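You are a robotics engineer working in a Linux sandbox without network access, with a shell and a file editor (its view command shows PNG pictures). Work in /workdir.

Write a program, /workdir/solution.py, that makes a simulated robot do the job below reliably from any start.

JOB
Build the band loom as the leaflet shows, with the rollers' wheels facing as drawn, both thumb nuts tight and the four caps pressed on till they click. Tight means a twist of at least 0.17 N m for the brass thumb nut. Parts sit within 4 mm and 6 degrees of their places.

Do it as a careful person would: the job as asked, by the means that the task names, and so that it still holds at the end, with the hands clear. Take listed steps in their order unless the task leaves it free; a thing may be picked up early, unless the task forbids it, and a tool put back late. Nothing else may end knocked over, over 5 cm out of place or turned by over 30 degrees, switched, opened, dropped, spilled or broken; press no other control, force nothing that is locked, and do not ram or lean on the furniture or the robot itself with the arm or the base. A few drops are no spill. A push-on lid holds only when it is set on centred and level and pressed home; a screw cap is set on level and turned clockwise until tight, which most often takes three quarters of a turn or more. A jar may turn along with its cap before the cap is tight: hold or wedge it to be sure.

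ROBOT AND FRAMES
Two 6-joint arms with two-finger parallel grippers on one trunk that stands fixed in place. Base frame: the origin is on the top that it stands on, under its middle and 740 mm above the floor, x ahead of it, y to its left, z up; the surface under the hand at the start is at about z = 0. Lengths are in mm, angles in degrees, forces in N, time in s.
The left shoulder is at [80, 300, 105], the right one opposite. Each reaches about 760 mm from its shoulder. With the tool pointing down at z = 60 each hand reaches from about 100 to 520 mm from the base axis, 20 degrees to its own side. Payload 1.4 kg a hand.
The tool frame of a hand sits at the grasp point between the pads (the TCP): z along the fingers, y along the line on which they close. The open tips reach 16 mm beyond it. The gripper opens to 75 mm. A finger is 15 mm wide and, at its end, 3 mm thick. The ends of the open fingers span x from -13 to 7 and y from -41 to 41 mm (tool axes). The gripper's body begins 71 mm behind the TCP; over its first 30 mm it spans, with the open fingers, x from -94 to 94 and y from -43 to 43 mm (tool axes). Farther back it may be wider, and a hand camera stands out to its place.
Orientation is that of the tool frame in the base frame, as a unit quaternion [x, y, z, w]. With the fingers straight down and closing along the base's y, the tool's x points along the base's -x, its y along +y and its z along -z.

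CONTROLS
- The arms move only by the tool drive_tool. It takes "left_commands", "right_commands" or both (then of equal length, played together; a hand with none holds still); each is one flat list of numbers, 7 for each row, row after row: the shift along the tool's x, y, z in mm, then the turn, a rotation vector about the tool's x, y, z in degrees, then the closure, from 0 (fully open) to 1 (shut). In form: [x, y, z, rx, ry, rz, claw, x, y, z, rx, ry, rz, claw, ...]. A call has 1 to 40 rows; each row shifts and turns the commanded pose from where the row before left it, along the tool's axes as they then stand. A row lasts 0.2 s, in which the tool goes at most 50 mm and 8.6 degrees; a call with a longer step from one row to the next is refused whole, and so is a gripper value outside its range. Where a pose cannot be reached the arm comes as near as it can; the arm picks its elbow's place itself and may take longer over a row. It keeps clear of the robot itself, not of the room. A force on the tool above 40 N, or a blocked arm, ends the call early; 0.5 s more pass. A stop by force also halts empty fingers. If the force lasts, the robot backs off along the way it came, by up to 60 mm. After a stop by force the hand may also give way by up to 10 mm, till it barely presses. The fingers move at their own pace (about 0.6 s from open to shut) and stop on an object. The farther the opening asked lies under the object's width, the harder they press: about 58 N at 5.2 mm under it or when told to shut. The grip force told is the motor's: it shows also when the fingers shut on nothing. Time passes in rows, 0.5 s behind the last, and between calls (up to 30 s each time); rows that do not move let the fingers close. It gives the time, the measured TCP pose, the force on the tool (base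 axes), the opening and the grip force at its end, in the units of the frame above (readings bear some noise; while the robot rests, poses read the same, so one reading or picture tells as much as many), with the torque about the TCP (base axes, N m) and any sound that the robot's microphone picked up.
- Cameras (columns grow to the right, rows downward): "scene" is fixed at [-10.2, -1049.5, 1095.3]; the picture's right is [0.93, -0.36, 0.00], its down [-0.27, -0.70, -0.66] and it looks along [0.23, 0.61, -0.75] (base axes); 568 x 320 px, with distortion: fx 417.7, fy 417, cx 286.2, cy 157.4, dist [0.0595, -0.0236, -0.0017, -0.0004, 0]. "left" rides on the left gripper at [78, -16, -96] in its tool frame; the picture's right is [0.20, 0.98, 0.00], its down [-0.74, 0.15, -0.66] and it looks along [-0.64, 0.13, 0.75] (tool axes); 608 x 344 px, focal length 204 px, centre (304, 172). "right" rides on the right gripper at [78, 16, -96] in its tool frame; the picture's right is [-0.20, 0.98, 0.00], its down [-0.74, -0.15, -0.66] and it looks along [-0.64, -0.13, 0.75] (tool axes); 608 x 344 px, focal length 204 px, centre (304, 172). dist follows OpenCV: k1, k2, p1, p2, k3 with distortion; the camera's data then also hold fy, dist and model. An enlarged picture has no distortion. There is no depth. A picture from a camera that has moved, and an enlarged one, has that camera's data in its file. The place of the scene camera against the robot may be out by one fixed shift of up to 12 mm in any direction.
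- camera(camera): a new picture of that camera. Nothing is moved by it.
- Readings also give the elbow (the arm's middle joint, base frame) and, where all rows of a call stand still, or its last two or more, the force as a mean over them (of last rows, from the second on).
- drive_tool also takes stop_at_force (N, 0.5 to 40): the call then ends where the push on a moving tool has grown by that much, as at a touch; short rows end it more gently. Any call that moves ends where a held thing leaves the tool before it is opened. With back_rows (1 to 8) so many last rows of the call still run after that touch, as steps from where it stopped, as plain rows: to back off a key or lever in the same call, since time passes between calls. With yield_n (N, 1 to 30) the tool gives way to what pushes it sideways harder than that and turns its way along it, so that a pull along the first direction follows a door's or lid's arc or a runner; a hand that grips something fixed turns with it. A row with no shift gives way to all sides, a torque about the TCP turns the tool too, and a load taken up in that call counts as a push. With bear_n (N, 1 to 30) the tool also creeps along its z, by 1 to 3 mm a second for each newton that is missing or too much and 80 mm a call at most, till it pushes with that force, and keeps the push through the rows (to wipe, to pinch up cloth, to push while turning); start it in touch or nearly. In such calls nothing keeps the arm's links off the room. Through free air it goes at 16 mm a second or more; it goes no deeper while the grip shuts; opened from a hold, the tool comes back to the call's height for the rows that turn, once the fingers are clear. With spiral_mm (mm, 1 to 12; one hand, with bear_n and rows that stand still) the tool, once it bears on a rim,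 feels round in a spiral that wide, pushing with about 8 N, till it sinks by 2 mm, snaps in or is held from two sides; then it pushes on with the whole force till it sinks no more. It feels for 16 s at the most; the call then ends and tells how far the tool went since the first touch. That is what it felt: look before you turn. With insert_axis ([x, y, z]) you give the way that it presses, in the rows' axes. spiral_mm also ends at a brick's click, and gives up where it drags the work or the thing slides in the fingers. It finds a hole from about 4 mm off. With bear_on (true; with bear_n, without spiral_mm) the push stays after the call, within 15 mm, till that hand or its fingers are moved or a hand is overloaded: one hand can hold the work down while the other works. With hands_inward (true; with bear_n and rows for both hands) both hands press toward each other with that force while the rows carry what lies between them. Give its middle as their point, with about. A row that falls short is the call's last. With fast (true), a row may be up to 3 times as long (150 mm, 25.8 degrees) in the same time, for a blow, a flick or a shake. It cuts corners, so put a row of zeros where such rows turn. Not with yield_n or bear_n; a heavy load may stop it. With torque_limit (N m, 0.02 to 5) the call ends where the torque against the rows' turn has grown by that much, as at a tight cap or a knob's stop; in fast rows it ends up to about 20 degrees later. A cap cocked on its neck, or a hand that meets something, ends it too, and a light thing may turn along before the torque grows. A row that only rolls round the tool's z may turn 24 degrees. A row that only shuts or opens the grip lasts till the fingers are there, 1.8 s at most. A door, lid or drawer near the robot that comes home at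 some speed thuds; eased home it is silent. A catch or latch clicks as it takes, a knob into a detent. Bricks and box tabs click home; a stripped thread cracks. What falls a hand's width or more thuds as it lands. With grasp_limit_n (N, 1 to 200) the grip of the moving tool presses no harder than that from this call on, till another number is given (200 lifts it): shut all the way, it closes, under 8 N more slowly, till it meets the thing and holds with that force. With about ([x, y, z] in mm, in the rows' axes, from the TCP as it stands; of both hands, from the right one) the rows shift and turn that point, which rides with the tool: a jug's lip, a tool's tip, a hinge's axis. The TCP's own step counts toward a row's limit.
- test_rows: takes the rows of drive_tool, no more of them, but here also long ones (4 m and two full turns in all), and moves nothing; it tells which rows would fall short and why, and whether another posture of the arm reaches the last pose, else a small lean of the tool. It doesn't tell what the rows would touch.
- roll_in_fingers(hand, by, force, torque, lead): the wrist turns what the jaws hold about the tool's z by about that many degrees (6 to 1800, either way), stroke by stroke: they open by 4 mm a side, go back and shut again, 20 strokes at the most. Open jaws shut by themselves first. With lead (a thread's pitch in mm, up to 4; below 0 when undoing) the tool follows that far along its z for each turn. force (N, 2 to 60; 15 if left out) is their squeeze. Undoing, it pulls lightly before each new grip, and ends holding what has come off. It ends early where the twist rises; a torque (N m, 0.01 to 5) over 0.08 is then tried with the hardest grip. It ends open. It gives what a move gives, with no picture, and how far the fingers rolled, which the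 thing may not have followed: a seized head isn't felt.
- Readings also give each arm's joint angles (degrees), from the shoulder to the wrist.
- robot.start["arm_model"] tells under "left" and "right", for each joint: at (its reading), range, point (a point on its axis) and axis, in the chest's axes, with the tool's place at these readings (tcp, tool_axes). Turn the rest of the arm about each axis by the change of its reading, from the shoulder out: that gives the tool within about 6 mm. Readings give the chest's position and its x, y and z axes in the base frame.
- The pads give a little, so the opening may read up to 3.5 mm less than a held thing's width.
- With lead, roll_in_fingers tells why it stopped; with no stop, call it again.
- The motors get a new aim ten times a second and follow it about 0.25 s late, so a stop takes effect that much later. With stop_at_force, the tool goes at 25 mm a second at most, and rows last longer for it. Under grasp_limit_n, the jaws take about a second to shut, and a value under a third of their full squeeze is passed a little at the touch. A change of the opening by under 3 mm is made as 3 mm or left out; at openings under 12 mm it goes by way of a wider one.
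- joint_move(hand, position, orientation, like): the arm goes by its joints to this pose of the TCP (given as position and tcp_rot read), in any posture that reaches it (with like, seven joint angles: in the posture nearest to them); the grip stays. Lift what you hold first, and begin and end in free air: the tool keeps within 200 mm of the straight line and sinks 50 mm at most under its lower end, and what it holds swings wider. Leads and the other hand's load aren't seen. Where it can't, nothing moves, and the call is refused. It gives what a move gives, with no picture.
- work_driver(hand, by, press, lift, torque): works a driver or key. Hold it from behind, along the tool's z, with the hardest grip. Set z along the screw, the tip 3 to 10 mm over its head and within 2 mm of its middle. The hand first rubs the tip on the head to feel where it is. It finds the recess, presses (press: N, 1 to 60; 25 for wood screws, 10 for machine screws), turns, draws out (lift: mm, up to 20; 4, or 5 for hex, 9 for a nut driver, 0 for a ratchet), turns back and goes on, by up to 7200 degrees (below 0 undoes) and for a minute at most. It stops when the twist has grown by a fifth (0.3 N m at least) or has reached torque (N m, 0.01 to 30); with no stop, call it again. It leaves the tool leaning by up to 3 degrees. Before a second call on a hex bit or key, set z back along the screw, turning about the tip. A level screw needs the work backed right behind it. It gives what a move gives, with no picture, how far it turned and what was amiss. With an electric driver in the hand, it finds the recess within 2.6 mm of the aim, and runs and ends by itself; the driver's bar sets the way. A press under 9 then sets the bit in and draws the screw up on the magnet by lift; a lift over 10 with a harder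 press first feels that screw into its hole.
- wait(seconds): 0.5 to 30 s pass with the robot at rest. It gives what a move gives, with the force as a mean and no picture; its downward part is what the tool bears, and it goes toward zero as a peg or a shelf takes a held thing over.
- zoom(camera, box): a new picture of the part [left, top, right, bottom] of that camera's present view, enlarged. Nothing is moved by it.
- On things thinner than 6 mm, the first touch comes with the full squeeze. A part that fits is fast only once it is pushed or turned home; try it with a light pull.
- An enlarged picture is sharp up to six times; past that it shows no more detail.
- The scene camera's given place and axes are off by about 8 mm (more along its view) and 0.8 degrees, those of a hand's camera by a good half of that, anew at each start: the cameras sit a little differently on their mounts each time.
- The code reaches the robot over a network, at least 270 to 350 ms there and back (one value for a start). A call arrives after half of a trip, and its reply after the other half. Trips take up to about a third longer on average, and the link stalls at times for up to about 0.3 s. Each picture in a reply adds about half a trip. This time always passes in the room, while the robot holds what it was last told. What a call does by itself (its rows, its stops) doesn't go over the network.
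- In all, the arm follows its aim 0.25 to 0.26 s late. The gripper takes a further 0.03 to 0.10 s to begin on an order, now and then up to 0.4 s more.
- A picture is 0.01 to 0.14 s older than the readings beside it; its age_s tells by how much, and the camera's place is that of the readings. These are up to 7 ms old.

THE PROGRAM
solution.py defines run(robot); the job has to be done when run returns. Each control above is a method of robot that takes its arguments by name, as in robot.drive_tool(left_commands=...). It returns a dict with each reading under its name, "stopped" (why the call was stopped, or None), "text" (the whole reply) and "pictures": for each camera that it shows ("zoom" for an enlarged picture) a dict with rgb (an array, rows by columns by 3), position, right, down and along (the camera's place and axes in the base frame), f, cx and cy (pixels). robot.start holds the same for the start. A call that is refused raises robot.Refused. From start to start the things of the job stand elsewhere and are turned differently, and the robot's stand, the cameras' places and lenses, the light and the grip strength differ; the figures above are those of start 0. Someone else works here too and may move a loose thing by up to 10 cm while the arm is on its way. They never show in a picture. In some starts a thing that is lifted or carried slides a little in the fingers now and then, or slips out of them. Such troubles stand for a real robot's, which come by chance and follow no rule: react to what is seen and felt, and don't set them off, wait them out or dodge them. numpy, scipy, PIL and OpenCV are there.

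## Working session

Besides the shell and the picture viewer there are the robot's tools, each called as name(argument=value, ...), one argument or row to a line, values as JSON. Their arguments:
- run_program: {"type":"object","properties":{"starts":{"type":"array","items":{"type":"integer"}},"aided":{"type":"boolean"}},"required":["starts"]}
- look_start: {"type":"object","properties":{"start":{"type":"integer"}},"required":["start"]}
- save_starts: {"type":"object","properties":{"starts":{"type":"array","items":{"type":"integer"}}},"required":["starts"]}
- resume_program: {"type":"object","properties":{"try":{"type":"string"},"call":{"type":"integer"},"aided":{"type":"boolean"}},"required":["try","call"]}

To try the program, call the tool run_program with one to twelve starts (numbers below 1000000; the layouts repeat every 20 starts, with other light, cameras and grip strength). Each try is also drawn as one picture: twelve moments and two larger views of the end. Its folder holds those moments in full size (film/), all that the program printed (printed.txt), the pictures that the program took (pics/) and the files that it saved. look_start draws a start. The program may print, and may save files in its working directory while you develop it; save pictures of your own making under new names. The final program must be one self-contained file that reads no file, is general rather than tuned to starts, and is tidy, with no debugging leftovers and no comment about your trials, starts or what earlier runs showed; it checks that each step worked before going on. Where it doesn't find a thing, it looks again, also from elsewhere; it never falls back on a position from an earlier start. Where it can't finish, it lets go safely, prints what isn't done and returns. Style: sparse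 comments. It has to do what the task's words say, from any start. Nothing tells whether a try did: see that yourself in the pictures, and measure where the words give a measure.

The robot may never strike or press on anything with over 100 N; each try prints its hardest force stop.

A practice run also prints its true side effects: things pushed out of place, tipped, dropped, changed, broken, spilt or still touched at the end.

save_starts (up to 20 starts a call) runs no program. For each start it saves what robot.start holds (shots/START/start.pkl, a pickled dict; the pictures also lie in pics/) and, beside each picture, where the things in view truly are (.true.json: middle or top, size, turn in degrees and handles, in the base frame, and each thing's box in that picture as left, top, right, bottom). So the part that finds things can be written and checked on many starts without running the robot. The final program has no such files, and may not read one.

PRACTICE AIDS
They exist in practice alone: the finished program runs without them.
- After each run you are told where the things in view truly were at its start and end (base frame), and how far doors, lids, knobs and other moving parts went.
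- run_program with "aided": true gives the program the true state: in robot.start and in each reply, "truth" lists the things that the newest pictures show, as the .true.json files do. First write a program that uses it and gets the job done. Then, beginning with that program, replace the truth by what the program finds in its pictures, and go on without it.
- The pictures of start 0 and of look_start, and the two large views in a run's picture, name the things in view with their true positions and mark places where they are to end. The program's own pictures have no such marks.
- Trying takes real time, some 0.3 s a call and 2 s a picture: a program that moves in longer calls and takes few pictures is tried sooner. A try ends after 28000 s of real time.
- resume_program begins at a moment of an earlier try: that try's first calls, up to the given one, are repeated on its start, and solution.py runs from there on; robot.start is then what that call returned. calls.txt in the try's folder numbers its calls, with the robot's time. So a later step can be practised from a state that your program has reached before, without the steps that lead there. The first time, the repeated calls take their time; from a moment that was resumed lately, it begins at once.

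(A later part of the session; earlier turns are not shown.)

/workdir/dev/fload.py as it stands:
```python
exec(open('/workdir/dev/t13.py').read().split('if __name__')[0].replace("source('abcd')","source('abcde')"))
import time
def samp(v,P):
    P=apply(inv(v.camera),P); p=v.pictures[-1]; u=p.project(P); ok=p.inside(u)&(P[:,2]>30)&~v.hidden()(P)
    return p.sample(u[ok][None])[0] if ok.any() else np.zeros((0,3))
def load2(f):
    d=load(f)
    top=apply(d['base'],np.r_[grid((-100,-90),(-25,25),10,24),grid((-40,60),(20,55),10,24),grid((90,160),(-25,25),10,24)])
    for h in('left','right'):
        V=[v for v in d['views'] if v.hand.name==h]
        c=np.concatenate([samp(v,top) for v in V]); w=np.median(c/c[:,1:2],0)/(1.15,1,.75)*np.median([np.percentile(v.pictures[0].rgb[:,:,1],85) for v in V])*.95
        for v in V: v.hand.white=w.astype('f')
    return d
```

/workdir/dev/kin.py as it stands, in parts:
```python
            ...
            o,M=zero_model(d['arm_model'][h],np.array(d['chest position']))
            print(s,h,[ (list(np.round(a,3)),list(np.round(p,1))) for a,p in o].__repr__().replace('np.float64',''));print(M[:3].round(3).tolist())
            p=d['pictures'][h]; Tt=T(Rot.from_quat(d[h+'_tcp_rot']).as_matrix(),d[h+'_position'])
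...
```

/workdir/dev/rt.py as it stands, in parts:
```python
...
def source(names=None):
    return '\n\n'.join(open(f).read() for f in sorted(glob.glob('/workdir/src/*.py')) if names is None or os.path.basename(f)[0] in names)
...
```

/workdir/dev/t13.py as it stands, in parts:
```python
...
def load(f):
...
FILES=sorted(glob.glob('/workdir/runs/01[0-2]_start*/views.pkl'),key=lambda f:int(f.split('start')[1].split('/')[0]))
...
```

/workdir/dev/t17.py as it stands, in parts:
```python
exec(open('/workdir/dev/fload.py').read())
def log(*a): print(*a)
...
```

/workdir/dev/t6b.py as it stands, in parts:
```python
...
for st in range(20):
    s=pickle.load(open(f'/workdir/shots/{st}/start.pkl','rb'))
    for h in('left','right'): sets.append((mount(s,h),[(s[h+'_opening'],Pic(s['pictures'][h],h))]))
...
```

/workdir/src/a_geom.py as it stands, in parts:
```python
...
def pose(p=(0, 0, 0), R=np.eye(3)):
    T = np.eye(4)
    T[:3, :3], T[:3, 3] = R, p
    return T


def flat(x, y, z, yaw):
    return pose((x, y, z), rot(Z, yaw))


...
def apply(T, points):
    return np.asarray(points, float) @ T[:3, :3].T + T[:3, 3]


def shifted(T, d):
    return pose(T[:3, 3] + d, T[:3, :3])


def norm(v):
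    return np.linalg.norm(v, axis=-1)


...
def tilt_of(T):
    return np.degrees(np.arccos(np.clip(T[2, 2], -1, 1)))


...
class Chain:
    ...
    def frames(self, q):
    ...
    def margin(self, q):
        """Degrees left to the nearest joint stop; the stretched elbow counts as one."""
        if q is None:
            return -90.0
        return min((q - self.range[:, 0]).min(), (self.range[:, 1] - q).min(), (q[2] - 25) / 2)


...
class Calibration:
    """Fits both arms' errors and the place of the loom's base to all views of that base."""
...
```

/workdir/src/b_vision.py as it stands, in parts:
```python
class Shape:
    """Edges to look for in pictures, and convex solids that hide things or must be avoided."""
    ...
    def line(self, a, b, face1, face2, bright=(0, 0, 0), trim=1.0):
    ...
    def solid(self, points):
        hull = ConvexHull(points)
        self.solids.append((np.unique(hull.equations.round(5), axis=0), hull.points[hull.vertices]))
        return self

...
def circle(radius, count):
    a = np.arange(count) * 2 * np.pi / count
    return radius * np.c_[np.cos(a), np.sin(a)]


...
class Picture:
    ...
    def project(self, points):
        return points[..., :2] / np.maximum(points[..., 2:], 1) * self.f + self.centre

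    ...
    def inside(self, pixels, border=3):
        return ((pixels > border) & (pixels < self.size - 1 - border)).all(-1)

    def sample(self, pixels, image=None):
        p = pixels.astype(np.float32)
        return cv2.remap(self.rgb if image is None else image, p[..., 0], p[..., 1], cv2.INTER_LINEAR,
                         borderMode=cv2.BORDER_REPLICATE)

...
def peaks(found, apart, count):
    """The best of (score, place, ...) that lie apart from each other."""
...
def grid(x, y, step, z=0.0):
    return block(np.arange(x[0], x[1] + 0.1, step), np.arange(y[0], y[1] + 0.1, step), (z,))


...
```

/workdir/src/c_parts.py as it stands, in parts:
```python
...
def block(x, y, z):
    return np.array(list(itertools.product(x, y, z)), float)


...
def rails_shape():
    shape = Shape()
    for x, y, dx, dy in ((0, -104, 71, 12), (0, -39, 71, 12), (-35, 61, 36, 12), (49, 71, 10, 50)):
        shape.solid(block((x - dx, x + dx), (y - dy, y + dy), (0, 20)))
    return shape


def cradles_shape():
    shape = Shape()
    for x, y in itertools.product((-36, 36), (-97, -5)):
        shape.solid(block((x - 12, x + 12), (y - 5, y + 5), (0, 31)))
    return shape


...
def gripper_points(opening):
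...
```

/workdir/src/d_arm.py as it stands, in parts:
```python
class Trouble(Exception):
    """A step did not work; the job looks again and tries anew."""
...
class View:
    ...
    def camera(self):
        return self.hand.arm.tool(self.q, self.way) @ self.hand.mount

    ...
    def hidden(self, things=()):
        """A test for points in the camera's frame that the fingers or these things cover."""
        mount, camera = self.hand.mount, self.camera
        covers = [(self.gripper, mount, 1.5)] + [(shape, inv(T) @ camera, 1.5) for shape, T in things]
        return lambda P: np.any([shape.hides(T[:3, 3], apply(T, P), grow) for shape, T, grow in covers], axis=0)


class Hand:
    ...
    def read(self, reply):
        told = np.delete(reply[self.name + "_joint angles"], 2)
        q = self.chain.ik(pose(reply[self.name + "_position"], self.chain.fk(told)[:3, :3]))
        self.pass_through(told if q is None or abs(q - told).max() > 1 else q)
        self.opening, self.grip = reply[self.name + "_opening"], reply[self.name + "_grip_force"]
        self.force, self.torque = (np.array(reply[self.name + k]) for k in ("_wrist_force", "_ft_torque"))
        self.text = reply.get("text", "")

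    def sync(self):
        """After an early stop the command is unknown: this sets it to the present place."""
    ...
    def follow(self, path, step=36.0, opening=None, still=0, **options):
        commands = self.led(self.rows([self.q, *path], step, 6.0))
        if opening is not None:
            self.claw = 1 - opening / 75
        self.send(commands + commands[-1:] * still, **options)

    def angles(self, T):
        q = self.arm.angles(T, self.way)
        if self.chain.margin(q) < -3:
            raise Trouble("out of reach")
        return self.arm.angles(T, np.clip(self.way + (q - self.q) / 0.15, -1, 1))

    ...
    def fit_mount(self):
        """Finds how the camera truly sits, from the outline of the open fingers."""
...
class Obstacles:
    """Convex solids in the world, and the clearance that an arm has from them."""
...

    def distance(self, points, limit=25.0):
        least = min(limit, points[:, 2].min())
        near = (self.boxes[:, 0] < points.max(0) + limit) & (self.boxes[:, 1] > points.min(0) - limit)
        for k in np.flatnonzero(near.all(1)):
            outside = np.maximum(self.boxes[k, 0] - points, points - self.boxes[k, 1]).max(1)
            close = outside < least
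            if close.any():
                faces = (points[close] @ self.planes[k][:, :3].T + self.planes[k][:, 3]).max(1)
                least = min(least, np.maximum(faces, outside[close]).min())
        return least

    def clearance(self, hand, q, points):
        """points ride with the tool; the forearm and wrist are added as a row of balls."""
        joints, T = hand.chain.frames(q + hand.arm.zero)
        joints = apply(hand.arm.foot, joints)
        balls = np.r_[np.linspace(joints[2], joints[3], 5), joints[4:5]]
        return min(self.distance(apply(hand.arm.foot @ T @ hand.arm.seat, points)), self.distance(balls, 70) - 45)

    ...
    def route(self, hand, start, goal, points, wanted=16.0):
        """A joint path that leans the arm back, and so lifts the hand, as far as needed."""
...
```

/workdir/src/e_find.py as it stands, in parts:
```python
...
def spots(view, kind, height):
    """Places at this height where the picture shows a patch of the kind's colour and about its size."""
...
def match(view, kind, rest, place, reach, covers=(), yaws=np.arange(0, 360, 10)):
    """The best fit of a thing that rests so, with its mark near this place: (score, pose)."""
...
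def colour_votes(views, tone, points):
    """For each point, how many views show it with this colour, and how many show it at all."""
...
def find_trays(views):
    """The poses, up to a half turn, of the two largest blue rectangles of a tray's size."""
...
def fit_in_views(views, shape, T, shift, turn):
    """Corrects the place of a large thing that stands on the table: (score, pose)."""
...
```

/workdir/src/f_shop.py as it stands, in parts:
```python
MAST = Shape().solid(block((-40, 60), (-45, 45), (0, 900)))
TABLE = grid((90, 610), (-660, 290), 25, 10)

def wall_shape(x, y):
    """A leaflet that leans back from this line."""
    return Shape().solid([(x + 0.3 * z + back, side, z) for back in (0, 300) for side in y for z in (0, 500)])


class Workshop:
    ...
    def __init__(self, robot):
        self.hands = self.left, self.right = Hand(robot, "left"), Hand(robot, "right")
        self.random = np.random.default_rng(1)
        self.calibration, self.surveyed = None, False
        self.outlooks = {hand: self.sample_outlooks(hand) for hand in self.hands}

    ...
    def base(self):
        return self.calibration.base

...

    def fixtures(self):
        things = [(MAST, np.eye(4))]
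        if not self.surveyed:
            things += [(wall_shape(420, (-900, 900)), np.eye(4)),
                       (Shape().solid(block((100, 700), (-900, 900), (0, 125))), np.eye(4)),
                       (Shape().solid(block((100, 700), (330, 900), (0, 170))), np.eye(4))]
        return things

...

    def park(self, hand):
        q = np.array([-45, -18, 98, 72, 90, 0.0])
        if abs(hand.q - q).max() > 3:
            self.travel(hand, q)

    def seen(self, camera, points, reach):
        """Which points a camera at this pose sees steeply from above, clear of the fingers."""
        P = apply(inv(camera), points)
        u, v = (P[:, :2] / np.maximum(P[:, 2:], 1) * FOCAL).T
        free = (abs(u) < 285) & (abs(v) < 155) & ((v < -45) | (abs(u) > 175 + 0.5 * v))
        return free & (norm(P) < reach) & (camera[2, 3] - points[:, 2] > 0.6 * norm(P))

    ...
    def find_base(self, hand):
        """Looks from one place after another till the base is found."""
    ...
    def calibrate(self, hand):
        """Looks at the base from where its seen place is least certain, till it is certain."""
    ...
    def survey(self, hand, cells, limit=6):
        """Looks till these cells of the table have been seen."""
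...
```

View /workdir/view/s.png

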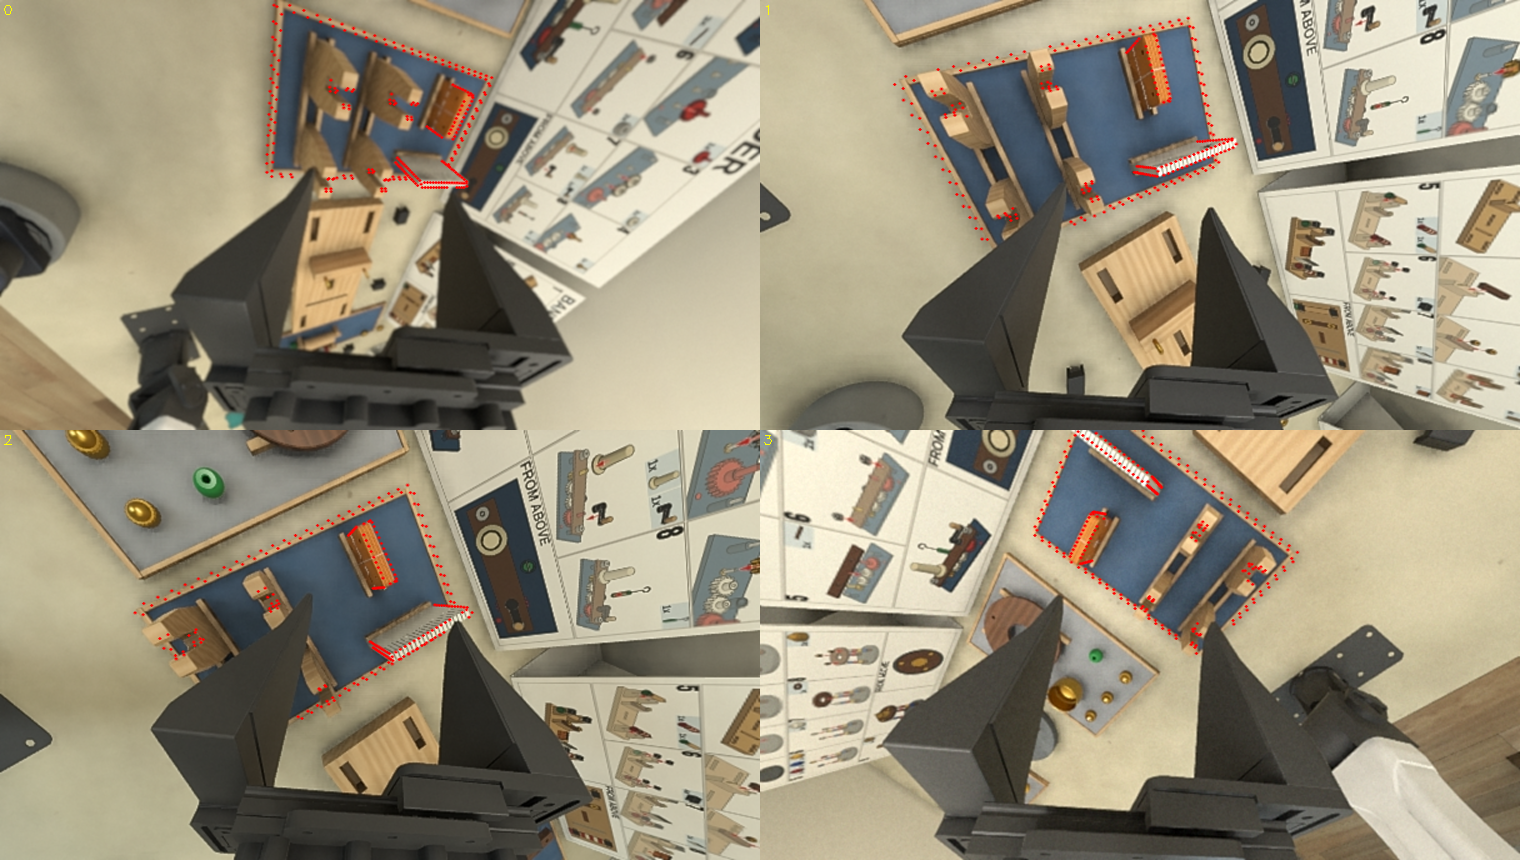

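```bash
cd /workdir && python - <<'EOF'
p='src/f_shop.py'; s=open(p).read()
s=s.replace('''def wall_shape(x, y):
    """A leaflet that leans back from this line."""
    return Shape().solid([(x + 0.3 * z + back, side, z) for back in (0, 300) for side in y for z in (0, 500)])
''','''RAILS, CRADLES = rails_shape(), cradles_shape()
RACK_LAYOUT = [(POST, pose((x, y, 54))) for x, y in RACK_POSTS] + [(PACK, pose((-35, 61, 37))), (COMB, pose((49, 71, 47)))]
STOCK = {BAR: 1, NUT: 2, POST: 4, GREEN: 1, RED: 1, CAP: 4, COMB: 1, PACK: 1}


def wall_shape(x, y, lean):
    """Leaflets that lean back from this line."""
    return Shape().solid([(x + lean * z + back, side, z) for back in (0, 400) for side in y for z in (0, 330)])


class Part:
    """A loose part; goal is its place in the base's frame once it has been built in."""

    def __init__(self, kind, T):
        self.kind, self.pose, self.goal = kind, T, None
''')
s=s.replace('''        self.calibration, self.surveyed = None, False
''','''        self.calibration, self.rack, self.board, self.parts, self.views = None, None, None, [], []
        self.unknown = [wall_shape(420, (-900, 900), 0.3), Shape().solid(block((100, 700), (-900, 900), (0, 125))),
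                        Shape().solid(block((100, 700), (330, 900), (0, 170)))]
''')
a=s.index('    def fixtures(self)'); b=s.index('    def park(self')
s=s[:a]+'''    def things(self, but=None):
        """Shapes and poses of all that is known to lie on the table."""
        things = [(BASE, self.base)] if self.calibration else []
        for T, shapes in ((self.rack, (RACK.shape, RAILS)), (self.board, (BOARD.shape, CRADLES))):
            things += [(shape, T) for shape in shapes if T is not None]
        loads = [but, self.left.load, self.right.load]
        return things + [(p.kind.shape, p.pose if p.goal is None else self.base @ p.goal)
                         for p in self.parts if p not in loads]

    def fence(self):
        """Leaflets and other kits stand all round the loom's things, so only the room among these counts as free."""
        corners = np.concatenate([apply(T, shape.corners()) for shape, T in self.things()])
        corners = np.r_[corners, corners[:8] + 40 * X]
        right, left = corners[:, 1].min(), corners[:, 1].max()
        self.unknown = [Shape().solid(block((100, 700), (left + near, 1000), (0, high))) for near, high in ((15, 50), (150, 170))]
        self.unknown.append(Shape().solid([(x, right - 45 - 0.6 * z - back, z) for x, back, z in block((400, 800), (0, 400), (0, 330))]))
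        for y in np.arange(-900, 900, 100):
            near = abs(corners[:, 1] - np.clip(y + 50, right, left)) < 170
            self.unknown.append(wall_shape(corners[near, 0].max(initial=420) + 8, (y, y + 100), 0.62))

    def obstacles(self, hand, but=None, arms=True):
        other = self.hands[hand is self.left]
        joints = apply(other.arm.foot, other.chain.frames(other.q)[0])
        arm, cube = Shape(), block(*[(-50, 50)] * 3)
        if arms:
            for a, b in zip(joints[:4], joints[1:5]):
                arm.solid(np.r_[a + cube, b + cube])
            arm.solid(apply(other.tool, gripper_points(75)))
        return Obstacles(self.things(but) + [(shape, np.eye(4)) for shape in (MAST, arm, *self.unknown)])

    def travel(self, hand, q, opening=None):
        points = gripper_points(round(max(hand.opening, opening or 0)))
        if hand.load:
            points = np.r_[points, apply(hand.in_tool, hand.load.kind.shape.corners())]
        if not hand.synced:
            hand.sync()
        hand.follow(self.obstacles(hand).route(hand, hand.q, q, points)[1:], opening=opening)

'''+s[b:]
s+='''
    def balance(self, hand, views):
        """Sets a camera's white from the base's wood and the brightness of its pictures."""
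        wood, colours = apply(self.base, np.r_[grid((-35, 55), (20, 55), 10, DECK), grid((90, 160), (-25, 25), 10, DECK)]), []
        for view in views:
            picture, P = view.pictures[-1], apply(inv(view.camera), wood)
            pixels = picture.project(P)
            colours += list(picture.sample(pixels[None])[0][picture.inside(pixels) & ~view.hidden()(P)])
        level = 0.95 * np.median([np.percentile(view.pictures[-1].rgb[..., 1], 85) for view in views])
        hand.white = (level * np.median([c / max(c[1], 1) for c in colours], axis=0) / (1.15, 1, 0.75)).astype("f")

    def place_trays(self):
        """Tells the rack, with its upright parts, from the rollers' board."""
        trays, loaded = find_trays(self.views), Shape(rounding=0.2).add(RACK.shape, np.eye(4)).add(RAILS, np.eye(4))
        for kind, T in RACK_LAYOUT:
            loaded.add(kind.shape, T)
        loaded.edges = loaded.edges[::2]
        near = [[view for view in self.views if norm((view.camera - T)[:2, 3]) < 420] for T in trays]
        fits = [(*fit_in_views(near[k], loaded, T @ flat(0, 0, 0, turn), 6, 2), k)
                for k, T in enumerate(trays) for turn in (0, 180)]
        log("racks", [round(fit[0], 2) for fit in fits])
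        score, rack, k = max(fits, key=lambda fit: fit[0], default=(0, None, 0))
        if score < 0.65 or len(trays) < 2:
            return False
        self.rack, self.board = rack, fit_in_views(near[1 - k], BOARD.shape, trays[1 - k], 6, 2)[1]
        self.parts = [Part(kind, rack @ T) for kind, T in RACK_LAYOUT]
        return True

    def floor(self, place):
        """The height of the table, tray or base under a place."""
        for T, size, height in ((self.base, (172, 66), DECK), (self.rack, (85, 145), TRAY_FLOOR), (self.board, (80, 145), TRAY_FLOOR)):
            if (abs(apply(inv(T), place)[:2]) < size).all():
                return height
        return 0.0

    def detect(self, kind, views, rests):
        """Poses at which these views show parts of this kind that are not known yet, the surest first."""
        found, known = [], [(p.pose if p.goal is None else self.base @ p.goal)[:3, 3] for p in self.parts if p.kind is kind]
        limit = apply(self.rack, block((-85, 85), (-145, 145), (0,)))[:, 1].max() + 15
        yaws = np.arange(0, 360 if kind in (GREEN, RED) else 180, 90 if kind is NUT else 12)
        for view, rest in itertools.product(views, rests):
            height = apply(rest, kind.mark)[2]
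            for spot in spots(view, kind, height + 4):
                floor = self.floor(spot) + (4.3 if kind in (GREEN, RED) and self.floor(spot) == TRAY_FLOOR else 0)
                eye = view.camera[:3, 3]
                spot = eye + (spot - eye) * (floor + height - eye[2]) / (spot[2] - eye[2])
                if not (60 < spot[0] < 680 and -720 < spot[1] < limit) or sum(norm(spot - f[2]) < 12 for f in found) > 3:
                    continue
                score, T = match(view, kind, rest, spot * (1, 1, 0) + Z * floor, 7, (), yaws)
                if score > 0.3 and all(norm(T[:3, 3] - other) > 18 for other in known):
                    found.append((score, T[:3, 3], spot, T))
        merged = []
        for _, place, _, T in peaks(found, 20, 12):
            scores = sorted([f[0] for f in found if norm(f[1] - place) < 14] + [0.3, 0.3])[::-1]
            merged.append((0.6 * scores[0] + 0.25 * scores[1] + 0.15 * scores[2], place, T))
        log("detect", kind.name, [(round(float(s), 2), p.round()) for s, p, _ in peaks(merged, 20, 6)])
        return [T for score, _, T in peaks(merged, 20, 12) if score > 0.45]

    def take_stock(self, views):
        for kind, count in STOCK.items():
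            count -= sum(part.kind is kind for part in self.parts)
            if count > 0:
                self.parts += [Part(kind, T) for T in self.detect(kind, views, kind.rests[:1])[:count]]
        return len(self.parts) == sum(STOCK.values())

    def start_up(self):
        for hand in self.hands:
            hand.sync()
            self.park(hand)
            hand.fit_mount()
        for hand in (self.right, self.left):
            if not self.calibration:
                self.find_base(hand)
            views, cells = self.calibrate(hand), TABLE[(TABLE[:, 1] + 40) * hand.side > -30]
            self.balance(hand, views)
            for view in views:
                cells = cells[~self.seen(view.camera, cells, 440)]
            self.views += views + self.survey(hand, cells)[0]
            self.park(hand)
        self.place_trays()
        self.take_stock(self.views)
        self.face_board()
        self.fence()

    def face_board(self):
        """Turns the board's pose so that its cradles lie at the rollers' end."""
        rollers = [apply(inv(self.board), part.pose[:3, 3])[1] for part in self.parts if part.kind in (GREEN, RED)]
        self.board = self.board @ flat(0, 0, 0, 180 * (sum(rollers) > 0))
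'''
open(p,'w').write(s)
EOF
cat > dev/offl.py <<'EOF'
exec(open('/workdir/dev/fload.py').read().replace("source('abcde')","source('abcdefg')"))
VERB=[True]
def log(*a):
    if VERB[0]: print('  ',*a)
class FakeRobot:
    def __init__(s,st): s.start=pickle.load(open(f'/workdir/shots/{st}/start.pkl','rb'))
def shop(f,cls=None):
    d=load2(f); w=(cls or Workshop)(FakeRobot(d['st'])); w.calibration=Calibration([h.arm for h in w.hands],d['base']); w.views=d['views']; w.st=d['st']
    for h in w.hands: h.q=np.array([-45,-18,98,72,90,0.])
    return w
def cached(f,cls=None):
    w=shop(f,cls); c=pickle.load(open(f'/workdir/view/scene{w.st}.pkl','rb')); K={k.name:k for k in STOCK}
    w.rack,w.board=c['rack'],c['board']; w.parts=[Part(K[n],T) for n,T in c['parts']]; w.fence(); return w
EOF
cat > dev/t18.py <<'EOF'
exec(open('/workdir/dev/offl.py').read())
for f in FILES[int(sys.argv[1])::int(sys.argv[2])]:
    t0=time.time(); w=shop(f); print('== start',w.st)
    w.place_trays(); ok=w.take_stock(w.views); w.face_board(); w.fence(); print('   OK' if ok else '   MISSING','%.0fs'%(time.time()-t0),[apply(inv(w.board),p.pose[:3,3]).round() for p in w.parts if p.kind in (GREEN,RED)])
    pickle.dump(dict(rack=w.rack,board=w.board,parts=[(p.kind.name,p.pose) for p in w.parts]),open(f'/workdir/view/scene{w.st}.pkl','wb'))
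EOF
export OMP_NUM_THREADS=1 OPENBLAS_NUM_THREADS=1; (python dev/t18.py 0 2 > view/o0.txt 2>&1 & python dev/t18.py 1 2 > view/o1.txt 2>&1; wait); cat view/o0.txt view/o1.txt | sed 's/array//g; s/np.float64//g; s/\.,/,/g; s/  */ /g; s/[][()]//g' | grep -v trays | cut -c1-170
```

```text
== start 0
 racks 0.4, 0.43, 0.48, 0.78
 detect bar 0.83,  303, -605, 5., 0.37,  324, -601, 6., 0.36, 351, 155, 14., 0.31, 286, 145, 15.
 detect nut 0.61,  574, -535, 7., 0.6,  520, -518, 13.
 detect green roller 0.89,  363, -430, 29.
 detect red roller 0.77,  365, -502, 30., 0.4,  403, -503, 27., 0.39,  425, -497, 29., 0.35,  329, -503, 30., 0.33,  304, -508, 28.
 detect cap 0.87,  226, -174, 10., 0.82, 477, -52, 8., 0.76,  492, -274, 10., 0.7,  485, -604, 11., 0.33,  180, -499, 10., 0.33,  117, -381, 10.
 OK 38s -36, -49, 29.,  37, -49, 30.
== start 4
 racks 0.49, 0.82, 0.31, 0.37
 detect bar 0.83,  460, -392, 13., 0.31, 329, 187, 14.
 detect nut 0.78,  362, -542, 5., 0.63,  228, -369, 6.
 detect green roller 0.86,  331, -392, 29.
 detect red roller 0.71,  329, -463, 27., 0.33,  294, -461, 29., 0.3,  366, -464, 29.
 detect cap 0.87,  193, -206, 8., 0.84,  144, -187, 9., 0.82,  514, -282, 9., 0.8,  442, -224, 9., 0.43, 268, 174, 18., 0.41,  91, 218, 10.
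 OK 41s -35, -50, 29.,  36, -50, 27.
== start 7
 racks 0.38, 0.36, 0.53, 0.83
 detect bar 0.76,  403, -446, 14., 0.3, 532, 81, 7.
 detect nut 0.81,  402, -549, 6., 0.81,  144, -286, 4.
 detect green roller 0.77,  273, -391, 30.
 detect red roller 0.67,  273, -465, 27., 0.42,  334, -469, 29., 0.34,  310, -463, 30., 0.33,  238, -462, 30.
 detect cap 0.81, 172, -93, 9., 0.76,  411, -251, 10., 0.73,  430, -310, 7., 0.7,  405, -151, 10., 0.33,  597, -474, 7., 0.3,  179, -664, 10.
 OK 44s -37, -51, 30.,  36, -49, 27.
== start 9
 racks 0.5, 0.41, 0.52, 0.81
 detect bar 0.91,  321, -512, 6.
 detect nut 0.89,  474, -514, 5., 0.87,  463, -142, 6.
 detect green roller 0.7,  320, -339, 29.
 detect red roller 0.71,  319, -412, 24., 0.45,  284, -410, 29., 0.41,  260, -411, 28., 0.41,  356, -417, 29., 0.38,  234, -413, 29.
 detect cap 0.87, 220, -39, 10., 0.86,  475, -226, 9., 0.84,  183, -107, 11., 0.8, 506, -85, 9., 0.34, 321, 220, 17., 0.33,  637, -359, 10.
 OK 41s -37, -48, 29.,  37, -50, 24.
== start 11
 racks 0.6, 0.6, 0.53, 0.88
 detect bar 0.89,  476, -221, 6., 0.31, 336, -13, 31.
 detect nut 0.9,  213, -346, 6., 0.61,  462, -375, 13.
 detect green roller 0.88,  341, -336, 29.
 detect red roller 0.79,  343, -407, 28., 0.5,  306, -408, 28., 0.39,  282, -408, 30., 0.36,  381, -404, 30.
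 detect cap 0.93,  155, -172, 10., 0.9,  460, -121, 11., 0.89, 478, -48, 11., 0.82,  481, -493, 10., 0.35,  468, -218, 10., 0.33, 287, 56, 34.
 OK 50s -37, -51, 29.,  34, -50, 28.
== start 14
 racks 0.4, 0.39, 0.5, 0.85
 detect bar 0.79,  482, -150, 2.
 detect nut 0.89,  278, -471, 5., 0.79, 454, -42, 7.
 detect green roller 0.84,  323, -290, 27.
 detect red roller 0.76,  320, -363, 29., 0.42,  285, -362, 29., 0.37,  360, -361, 29., 0.31,  260, -360, 28.
 detect cap 0.87, 183, -55, 10., 0.85,  428, -195, 9., 0.75, 475, 57, 9., 0.75, 420, 15, 12., 0.36, 575, 145, 8., 0.33,  621, -306, 10.
 OK 48s -37, -49, 27.,  35, -51, 29.
== start 16
 racks 0.48, 0.86, 0.49, 0.53
 detect bar 0.83,  419, -449, 13., 0.31,  572, -436, 5.
 detect nut 0.81,  431, -567, 6., 0.78,  200, -572, 6.
 detect green roller 0.88,  285, -386, 28.
 detect red roller 0.75,  285, -461, 28., 0.44,  372, -452, 29., 0.44,  323, -458, 29., 0.42,  251, -460, 29., 0.39,  348, -467, 29.
 detect cap 0.91,  164, -233, 10., 0.85, 455, -32, 9., 0.81,  455, -235, 9., 0.78,  380, -106, 10., 0.37,  78, 216, 10., 0.33,  335, -284, 34.
 OK 47s -38, -51, 28.,  37, -52, 28.
== start 19
 racks 0.54, 0.84, 0.48, 0.42
 detect bar 0.76,  387, -459, 13.
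 detect nut 0.82,  459, -303, 6., 0.8,  508, -378, 7.
 detect green roller 0.65,  261, -498, 29.
 detect red roller 0.56,  282, -564, 28., 0.37,  249, -575, 31.
 detect cap 0.85, 514, -61, 9., 0.84,  184, -344, 9., 0.82,  478, -173, 10., 0.78,  510, -313, 10., 0.43,  94, -206, 7., 0.32,  245, -561, 18.
 OK 38s -35, -51, 29.,  35, -50, 28.
== start 1
 racks 0.78, 0.44, 0.49, 0.85
 detect bar 0.87,  232, -565, 7.
 detect nut 0.75,  493, -288, 5., 0.74,  461, -540, 6.
 detect green roller 0.73,  337, -388, 28.
 detect red roller 0.69,  338, -460, 28., 0.43,  400, -454, 28., 0.42,  302, -460, 28., 0.33,  376, -458, 28.
 detect cap 0.91,  185, -113, 10., 0.85,  166, -166, 10., 0.81,  501, -150, 9., 0.77, 461, -97, 9., 0.35,  85, 213, 10.
 OK 43s -36, -51, 28.,  37, -51, 28.
== start 5
 racks 0.41, 0.56, 0.51, 0.83
 detect bar 0.86,  433, -311, 15., 0.33, 254, 316, 14.
 detect nut 0.87, 432, -56, 5., 0.83, 496, -65, 5.
 detect green roller 0.85,  306, -274, 29.
 detect red roller 0.81,  285, -343, 29., 0.41,  252, -334, 30., 0.35,  323, -353, 29., 0.31,  227, -325, 28.
 detect cap 0.95, 203, 53, 10., 0.9,  550, -381, 9., 0.75, 451, 20, 9., 0.73, 479, 103, 10., 0.38, 419, 348, 19., 0.35,  632, -238, 10.
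 OK 43s -37, -52, 29.,  35, -51, 29.
== start 8
 racks 0.47, 0.85, 0.42, 0.35
 detect bar 0.72,  366, -445, 11., 0.36,  235, -107, 30., 0.32, 221, 100, 14., 0.31, 221, 146, 14.
 detect nut 0.68,  350, -616, 6., 0.6,  394, -265, 6.
 detect green roller 0.7,  234, -437, 30., 0.31,  229, -405, 29.
 detect red roller 0.63,  235, -511, 27., 0.39,  200, -510, 30.
 detect cap 0.85,  347, -232, 8., 0.81, 366, -65, 9., 0.8,  379, -175, 9., 0.65,  344, -123, 10., 0.32,  267, -622, 10., 0.31,  371, -391, 13.
 OK 42s -38, -51, 30.,  35, -47, 27.
== start 10
 racks 0.63, 0.85, 0.4, 0.58
 detect bar 0.83,  424, -438, 14., 0.32,  317, -109, 30.
 detect nut 0.8,  513, -600, 4., 0.79,  303, -604, 6.
 detect green roller 0.76,  294, -432, 27.
 detect red roller 0.57,  290, -501, 28., 0.47,  256, -499, 28., 0.32,  233, -492, 29.
 detect cap 0.93,  193, -227, 10., 0.82,  444, -121, 9., 0.81,  449, -228, 10., 0.81,  480, -171, 10., 0.4, 554, -5, 10.
 OK 41s -34, -50, 27.,  35, -50, 28.
== start 13
 racks 0.57, 0.57, 0.47, 0.87
 detect bar 0.81,  461, -337, 14.
 detect nut 0.87,  306, -519, 5., 0.53, 494, 33, 5.
 detect green roller 0.78,  331, -337, 28.
 detect red roller 0.72,  331, -409, 28., 0.46,  297, -413, 30., 0.4,  249, -409, 30., 0.36,  420, -413, 29., 0.35,  394, -414, 28., 0.3,  373, -408, 29.
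 detect cap 0.93,  196, -149, 8., 0.81,  488, -248, 8., 0.79,  437, -179, 8., 0.69,  486, -125, 9., 0.37,  655, -227, 10., 0.32, 648, 23, 10.
 OK 41s -38, -52, 28.,  34, -52, 28.
== start 15
 racks 0.52, 0.86, 0.61, 0.45
 detect bar 0.89,  404, -176, 6., 0.37, 469, 90, 7., 0.3, 232, 170, 15.
 detect nut 0.83,  342, -228, 6., 0.71,  335, -390, 13.
 detect green roller 0.74,  196, -420, 28.
 detect red roller 0.69,  204, -493, 27., 0.46,  171, -495, 29., 0.37,  242, -487, 29.
 detect cap 0.91,  129, -189, 10., 0.86,  83, -70, 9., 0.86, 340, -91, 11., 0.81, 391, -30, 10., 0.33,  523, -388, 9., 0.32,  553, -247, 10.
 OK 49s -36, -50, 28.,  37, -51, 27.
== start 17
 racks 0.56, 0.83, 0.33, 0.43
 detect bar 0.77,  469, -483, 12.
 detect nut 0.85,  437, -252, 5., 0.7,  255, -626, 6.
 detect green roller 0.82,  306, -437, 28.
 detect red roller 0.73,  308, -510, 28., 0.43,  274, -509, 28., 0.34,  251, -514, 29., 0.32,  347, -511, 31.
 detect cap 0.89,  491, -289, 9., 0.86, 462, -26, 9., 0.83,  150, -201, 9., 0.81,  459, -169, 9., 0.36, 564, 2, 10., 0.36,  274, -321, 34.
 OK 38s -37, -53, 28.,  36, -52, 28.
```

```bash
cd /workdir && python - <<'EOF'
p='src/f_shop.py'; s=open(p).read()
s=s.replace('''        fits = [(*fit_in_views(near[k], loaded, T @ flat(0, 0, 0, turn), 6, 2), k)
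                for k, T in enumerate(trays) for turn in (0, 180)]
''','''        fits = []
        for (k, T), turn in itertools.product(enumerate(trays), (0, 180)):
            score, T = fit_in_views(near[k], loaded, T @ flat(0, 0, 0, turn), 6, 2)
            yes, all_ = colour_votes(near[k], PACK.tone, apply(T @ dict(RACK_LAYOUT)[PACK], block((-15, 0, 15), (0,), (10, 25))))
            fits.append((score + 0.3 * yes.sum() / (1 + all_.sum()), T, k))
''')
open(p,'w').write(s)
EOF
cat > src/g_plan.py <<'EOF'
# Where the pads may take each kind of part: their middle, the line they close on, the width there and a cost.
HOLDS = {
    BAR: [((0, y, 1), axis, width, abs(y) / 8) for y in (0, -16, 16, -32, 32) for axis, width in ((X, 22), (Z, 12))],
    NUT: [((0, 0, 2.6), rot(Z, a) @ X, 25, 0) for a in range(0, 180, 15)],
    POST: [((0, 0, 0), Y, 12, 0), ((0, 0, -8), X, 50, 3)],
    CAP: [((0, 0, 4), Y, 22, 0), ((0, 0, 4), X, 32, 1)],
    COMB: [((0, y, z), X, 8, abs(y) / 10 + (z - 5) / 15) for y in (0, -18, 18) for z in (5, 20)],
    PACK: [((0, 0, 8), Y, 12, 0), ((0, 0, 18), Y, 12, 1), ((0, 0, 8), X, 58, 6)],
    **{kind: [((0, y, 0), X, width, abs(y + 6) / 12) for y in (-6, -22, 10, 22)] for kind, width in ((GREEN, 26), (RED, 32))},
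}
FINGERTIP = block((-6, 7), (0,), (15.5,))


class Grip:
    """A hand's pose in the frame of the part that it holds."""

    def __init__(self, hand, kind, T, width, merit=0.0):
        self.hand, self.kind, self.pose, self.width, self.merit = hand, kind, T, width, merit
        self.opening = min(75, width + 16)
        self.stand_off = 38 - apply(inv(T), kind.shape.corners())[:, 2].min()


def tool_poses(kind, T, floor):
    """The ways in which a tool may stand on a part at T with its tips over the floor: (cost, pose, width)."""
    for centre, axis, width, cost in HOLDS[kind]:
        axis = T[:3, :3] @ axis
        if abs(axis[2]) > 0.25:
            continue
        down = axis * axis[2] - Z
        for y, tilt in itertools.product((axis, -axis), range(-56, 57, 8)):
            z = rot(y, tilt) @ down / norm(down)
            tool = pose(apply(T, centre), np.c_[np.cross(y, z), y, z])
            back = max(4, (apply(tool, FINGERTIP)[:, 2].min() - floor - 2) / z[2])
            if back < 12.5:
                yield cost + abs(tilt) / 16 + (tilt / 32) ** 2, inv(T) @ tool @ pose(-back * Z), width


class Planner:
    """Chooses the hand, the grip and, if one grip can't do it, a place to set the part down on the way."""

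    def __init__(self, shop, part, goal):
        self.shop, self.part, self.kind, self.goal = shop, part, part.kind, shop.base @ goal
        self.obstacles = shop.obstacles(shop.left, part, arms=False)
        self.stations = None

    def ease(self, grip, T, least=-np.inf):
        """Zero if the grip has all the room it wants at a part at T; less if it is tight, or -inf."""
        hand, tool = grip.hand, T @ grip.pose
        places, margins = [], []
        for P in (tool, tool @ pose(-grip.stand_off * Z), shifted(tool, 40 * Z)):
            places.append(hand.arm.angles(P))
            margins.append(hand.chain.margin(places[-1]))
            if margins[-1] < 2:
                return -np.inf
        ease = -max(0, 9 - min(margins)) * 0.6
        if ease <= least:
            return -np.inf
        points = gripper_points(round(grip.opening))
        tips = points[:, 2] > 5
        room = self.obstacles.clearance(hand, places[0], points[~tips])
        if room < 2.5 or self.obstacles.clearance(hand, places[0], points[tips]) < 0.5:
            return -np.inf
        room = min(room, self.obstacles.clearance(hand, places[1], gripper_points(75)))
        return ease - max(0, 8 - room) * 0.8 if room > 2.5 else -np.inf

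    def grips(self, T):
        found = []
        for cost, G, width in tool_poses(self.kind, T, apply(T, self.kind.shape.corners())[:, 2].min()):
            for hand in self.shop.hands:
                grip = Grip(hand, self.kind, G, width)
                grip.merit = self.ease(grip, T) - cost
                found += [grip] * bool(grip.merit > -np.inf)
        return sorted(found, key=lambda grip: -grip.merit)

    def placing(self, grip, T, final, least=-np.inf):
        """The easiest way to set a gripped part at T or a pose that looks the same: (ease, pose)."""
        best, slope = (least, None), 180 - tilt_of(grip.pose)
        if final and self.kind is NUT and slope > 5:
            return best
        for twin in self.kind.twins:
            tool = T @ twin @ grip.pose
            if tool[2, 2] < -0.5 and abs(tool[2, 1]) < (0.15 if self.kind in (GREEN, RED) else 0.4):
                swing = gap(tool, self.part.pose @ grip.pose)[1] / 120 + (1 + tool[2, 2]) * 2
                ease = self.ease(grip, T @ twin, best[0] + swing) - swing
                best = max(best, (ease, T @ twin), key=lambda v: v[0])
        return best

    def direct(self, grips, T, final):
        """The best of these grips for carrying the part to T: (merit, grip, pose)."""
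        best = (-np.inf, None, None)
        for grip in grips:
            if grip.merit > best[0]:
                ease, place = self.placing(grip, T, final, best[0] - grip.merit)
                if place is not None:
                    best = (grip.merit + ease, grip, place)
        return best

    def free_spots(self):
        """Clear places on the table, first those that both hands reach best."""
        spots = grid((130, 330), (-260, 200), 20)
        ring = np.c_[circle(1, 16), np.zeros(16)] * np.ptp(self.kind.shape.corners(), axis=0).max() / 2
        rated = []
        for spot in spots:
            room = self.obstacles.distance(spot + np.r_[ring, ring / 2] + 8 * Z, 45, False)
            far = max(norm(spot - hand.arm.foot[:3, 3] - hand.chain.foot) for hand in self.shop.hands)
            rated += [(2 * room - far, spot)] * bool(room > 15)
        return [spot for _, spot in peaks(rated, 60, 3)]

    def choose(self, grips):
        """The first move toward the goal with one of these grips: (grip, where the part goes, whether that is the goal)."""
        merit, grip, place = self.direct(grips, self.goal, True)
        best = (merit + (12 if self.kind is COMB else 5), grip, place, True)
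        rests = self.kind.rests[:1] if tilt_of(self.part.pose) < 120 or self.kind is not CAP else self.kind.rests[1::2]
        for spot in self.free_spots() if best[0] < 0 else ():
            for rest, yaw in itertools.product(rests, range(0, 180, 180 if self.kind is NUT else 30)):
                for T in [flat(*spot, yaw + turn) @ rest for turn in (0, 180) if not turn or self.kind in (GREEN, RED) or rest[2, 2] < 0.5]:
                    merit, grip, place = self.direct(grips, T, False)
                    if merit > best[0]:
                        onward = self.grips(T)
                        merit += self.direct(onward, self.goal, True)[0] if rest[2, 2] > 0.5 else max([g.merit for g in onward], default=-np.inf)
                        best = max(best, (merit, grip, place, False), key=lambda v: v[0])
            if best[0] > -6:
                break
        if best[1] is None:
            raise Trouble("no way to carry it")
        log("plan", self.kind.name, best[1].hand.name, "final" if best[3] else best[2][:2, 3].round(), round(best[0], 1), "tilt", round(180 - tilt_of(best[1].pose)), "w", best[1].width)
        return best[1:]
EOF
python - <<'EOF'
p='/workdir/src/d_arm.py'; s=open(p).read()
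s=s.replace('''    def distance(self, points, limit=25.0):
        least = min(limit, points[:, 2].min())''','''    def distance(self, points, limit=25.0, table=True):
        least = min(limit, points[:, 2].min()) if table else limit''')
open(p,'w').write(s)
EOF
cat > dev/t19.py <<'EOF'
exec(open('/workdir/dev/offl.py').read())
G=[(BAR,pose((-66,0,70)))]+[(NUT,pose((*s,82.5))) for s in STUDS]+[(POST,pose((*s,52))) for s in POST_SLOTS]+[(GREEN,pose((-135,0,63))),(RED,pose((135,0,63)))]+[(CAP,pose((*s,99))) for s in POST_SLOTS]+[(COMB,pose((74,0,45))),(PACK,pose((8,0,35)))]
VERB[0]=False
for f in FILES[int(sys.argv[1])::int(sys.argv[2])]:
    t0=time.time(); w=cached(f); o=[]
    for kind,g in G:
        part=min([p for p in w.parts if p.kind is kind and p.goal is None],key=lambda p:norm(p.pose[:3,3]-(w.base@g)[:3,3])); s=kind.name[:3]+':'
        for k in range(3):
            pl=Planner(w,part,g)
            try: grip,T,final=pl.choose(pl.grips(part.pose))
            except Trouble: s+='NONE(%d,%d)'%tuple(part.pose[:2,3]); break
            s+='%s%d%s'%(grip.hand.name[0].upper(),round(180-tilt_of(grip.pose)),'w' if grip.width!=HOLDS[kind][0][2] else ''); part.pose=T
            if final: break
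            s+='>'
        part.goal=g; o.append(s)
    print(w.st,'%.0fs'%(time.time()-t0),' '.join(o),flush=True)
EOF
export OMP_NUM_THREADS=1 OPENBLAS_NUM_THREADS=1; (python dev/t19.py 0 2 > view/o0.txt 2>&1 & python dev/t19.py 1 2 > view/o1.txt 2>&1; wait); cat view/o0.txt view/o1.txt
```

```text
0 8s bar:R8 nut:R24>R0 nut:R32>R0 pos:R24 pos:L16 pos:L8>R0 pos:L8>R0 gre:R9 red:R9 cap:R24 cap:R16 cap:R8w cap:R24 com:R40 car:L16>R8
4 9s bar:R8 nut:R24>R0 nut:R0 pos:L16 pos:L8 pos:L8>R8 pos:L8>R8 gre:R15 red:R9 cap:R24 cap:R16 cap:R0 cap:R8w com:R48 car:L0>R8
7 9s bar:R0 nut:R24>R0 nut:R0 pos:L16 pos:L8 pos:R32 pos:L8>R8 gre:R9 red:R9 cap:R16w cap:R16 cap:R0 cap:R0 com:R32 car:L24
9 6s bar:R8 nut:R0 nut:R0 pos:L16 pos:L8 pos:L8>R8 pos:L8>R8 gre:R16 red:R8 cap:R24 cap:L7 cap:R8 cap:R16 com:L48 car:L16
11 8s bar:R9 nut:NONE(213,-346) nut:R0 pos:L16 pos:L8 pos:L8>R8 pos:L8>R8 gre:R18 red:R9 cap:R32w cap:R16 cap:R8w cap:R8w com:L48 car:L16
14 8s bar:R17 nut:R0>L0 nut:R0 pos:L8 pos:L8 pos:L8>R8 pos:L24 gre:R25 red:R8 cap:L16 cap:L8 cap:R24 cap:R32 com:L32 car:L8
16 6s bar:R0 nut:R0 nut:R0 pos:L16 pos:L8 pos:L8>R8 pos:R32>R0 gre:R7 red:R8 cap:R25w cap:R16 cap:R8w cap:R16w com:R40 car:L24
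19 6s bar:R8 nut:R0 nut:R0 pos:R16 pos:R16 pos:L8>R8 pos:R24 gre:R7 red:R8 cap:NONE(514,-61) cap:R8w cap:R16w cap:R8w com:R32 car:L8>R8
1 7s bar:R8 nut:R0 nut:R0 pos:L16 pos:L8 pos:L8>R8 pos:L8>R8 gre:R8 red:R8 cap:R24 cap:R16 cap:R16w cap:R1 com:R40 car:L0>R8
5 9s bar:R16 nut:R0>L0 nut:R24>L0 pos:L8 pos:L0 pos:L8>R8 pos:L32w gre:R40 red:R7 cap:L8w cap:L8 cap:R24 cap:R23 com:L24 car:L8
8 5s bar:R0 nut:R0 nut:R0 pos:R16 pos:L8 pos:R24 pos:NONE(156,155) gre:R9 red:R8 cap:L16 cap:R7w cap:R7w cap:R16w com:R24 car:R16w
10 7s bar:R0 nut:R0 nut:R24>R0 pos:R16 pos:R16 pos:R24 pos:R24 gre:R8 red:R7 cap:R16 cap:R8 cap:R8w cap:R16w com:R32 car:L8>R8
13 7s bar:R8 nut:NONE(494,33) nut:R0 pos:L16 pos:L8 pos:L8>R8 pos:R40 gre:R16 red:R8 cap:R8>L24 cap:L8 cap:R8w cap:R8 com:L48 car:L16
15 5s bar:R8 nut:R0 nut:R0 pos:L8 pos:L8 pos:NONE(230,205) pos:NONE(165,204) gre:R7 red:R8 cap:R16 cap:NONE(83,-69) cap:R8w cap:R24w com:R32 car:L16
17 6s bar:R0 nut:R0 nut:R0 pos:R24 pos:L16 pos:L8>R0 pos:L8>R0 gre:R8 red:R8 cap:NONE(462,-26) cap:R8 cap:R16 cap:R8w com:R32 car:L8>R8
```

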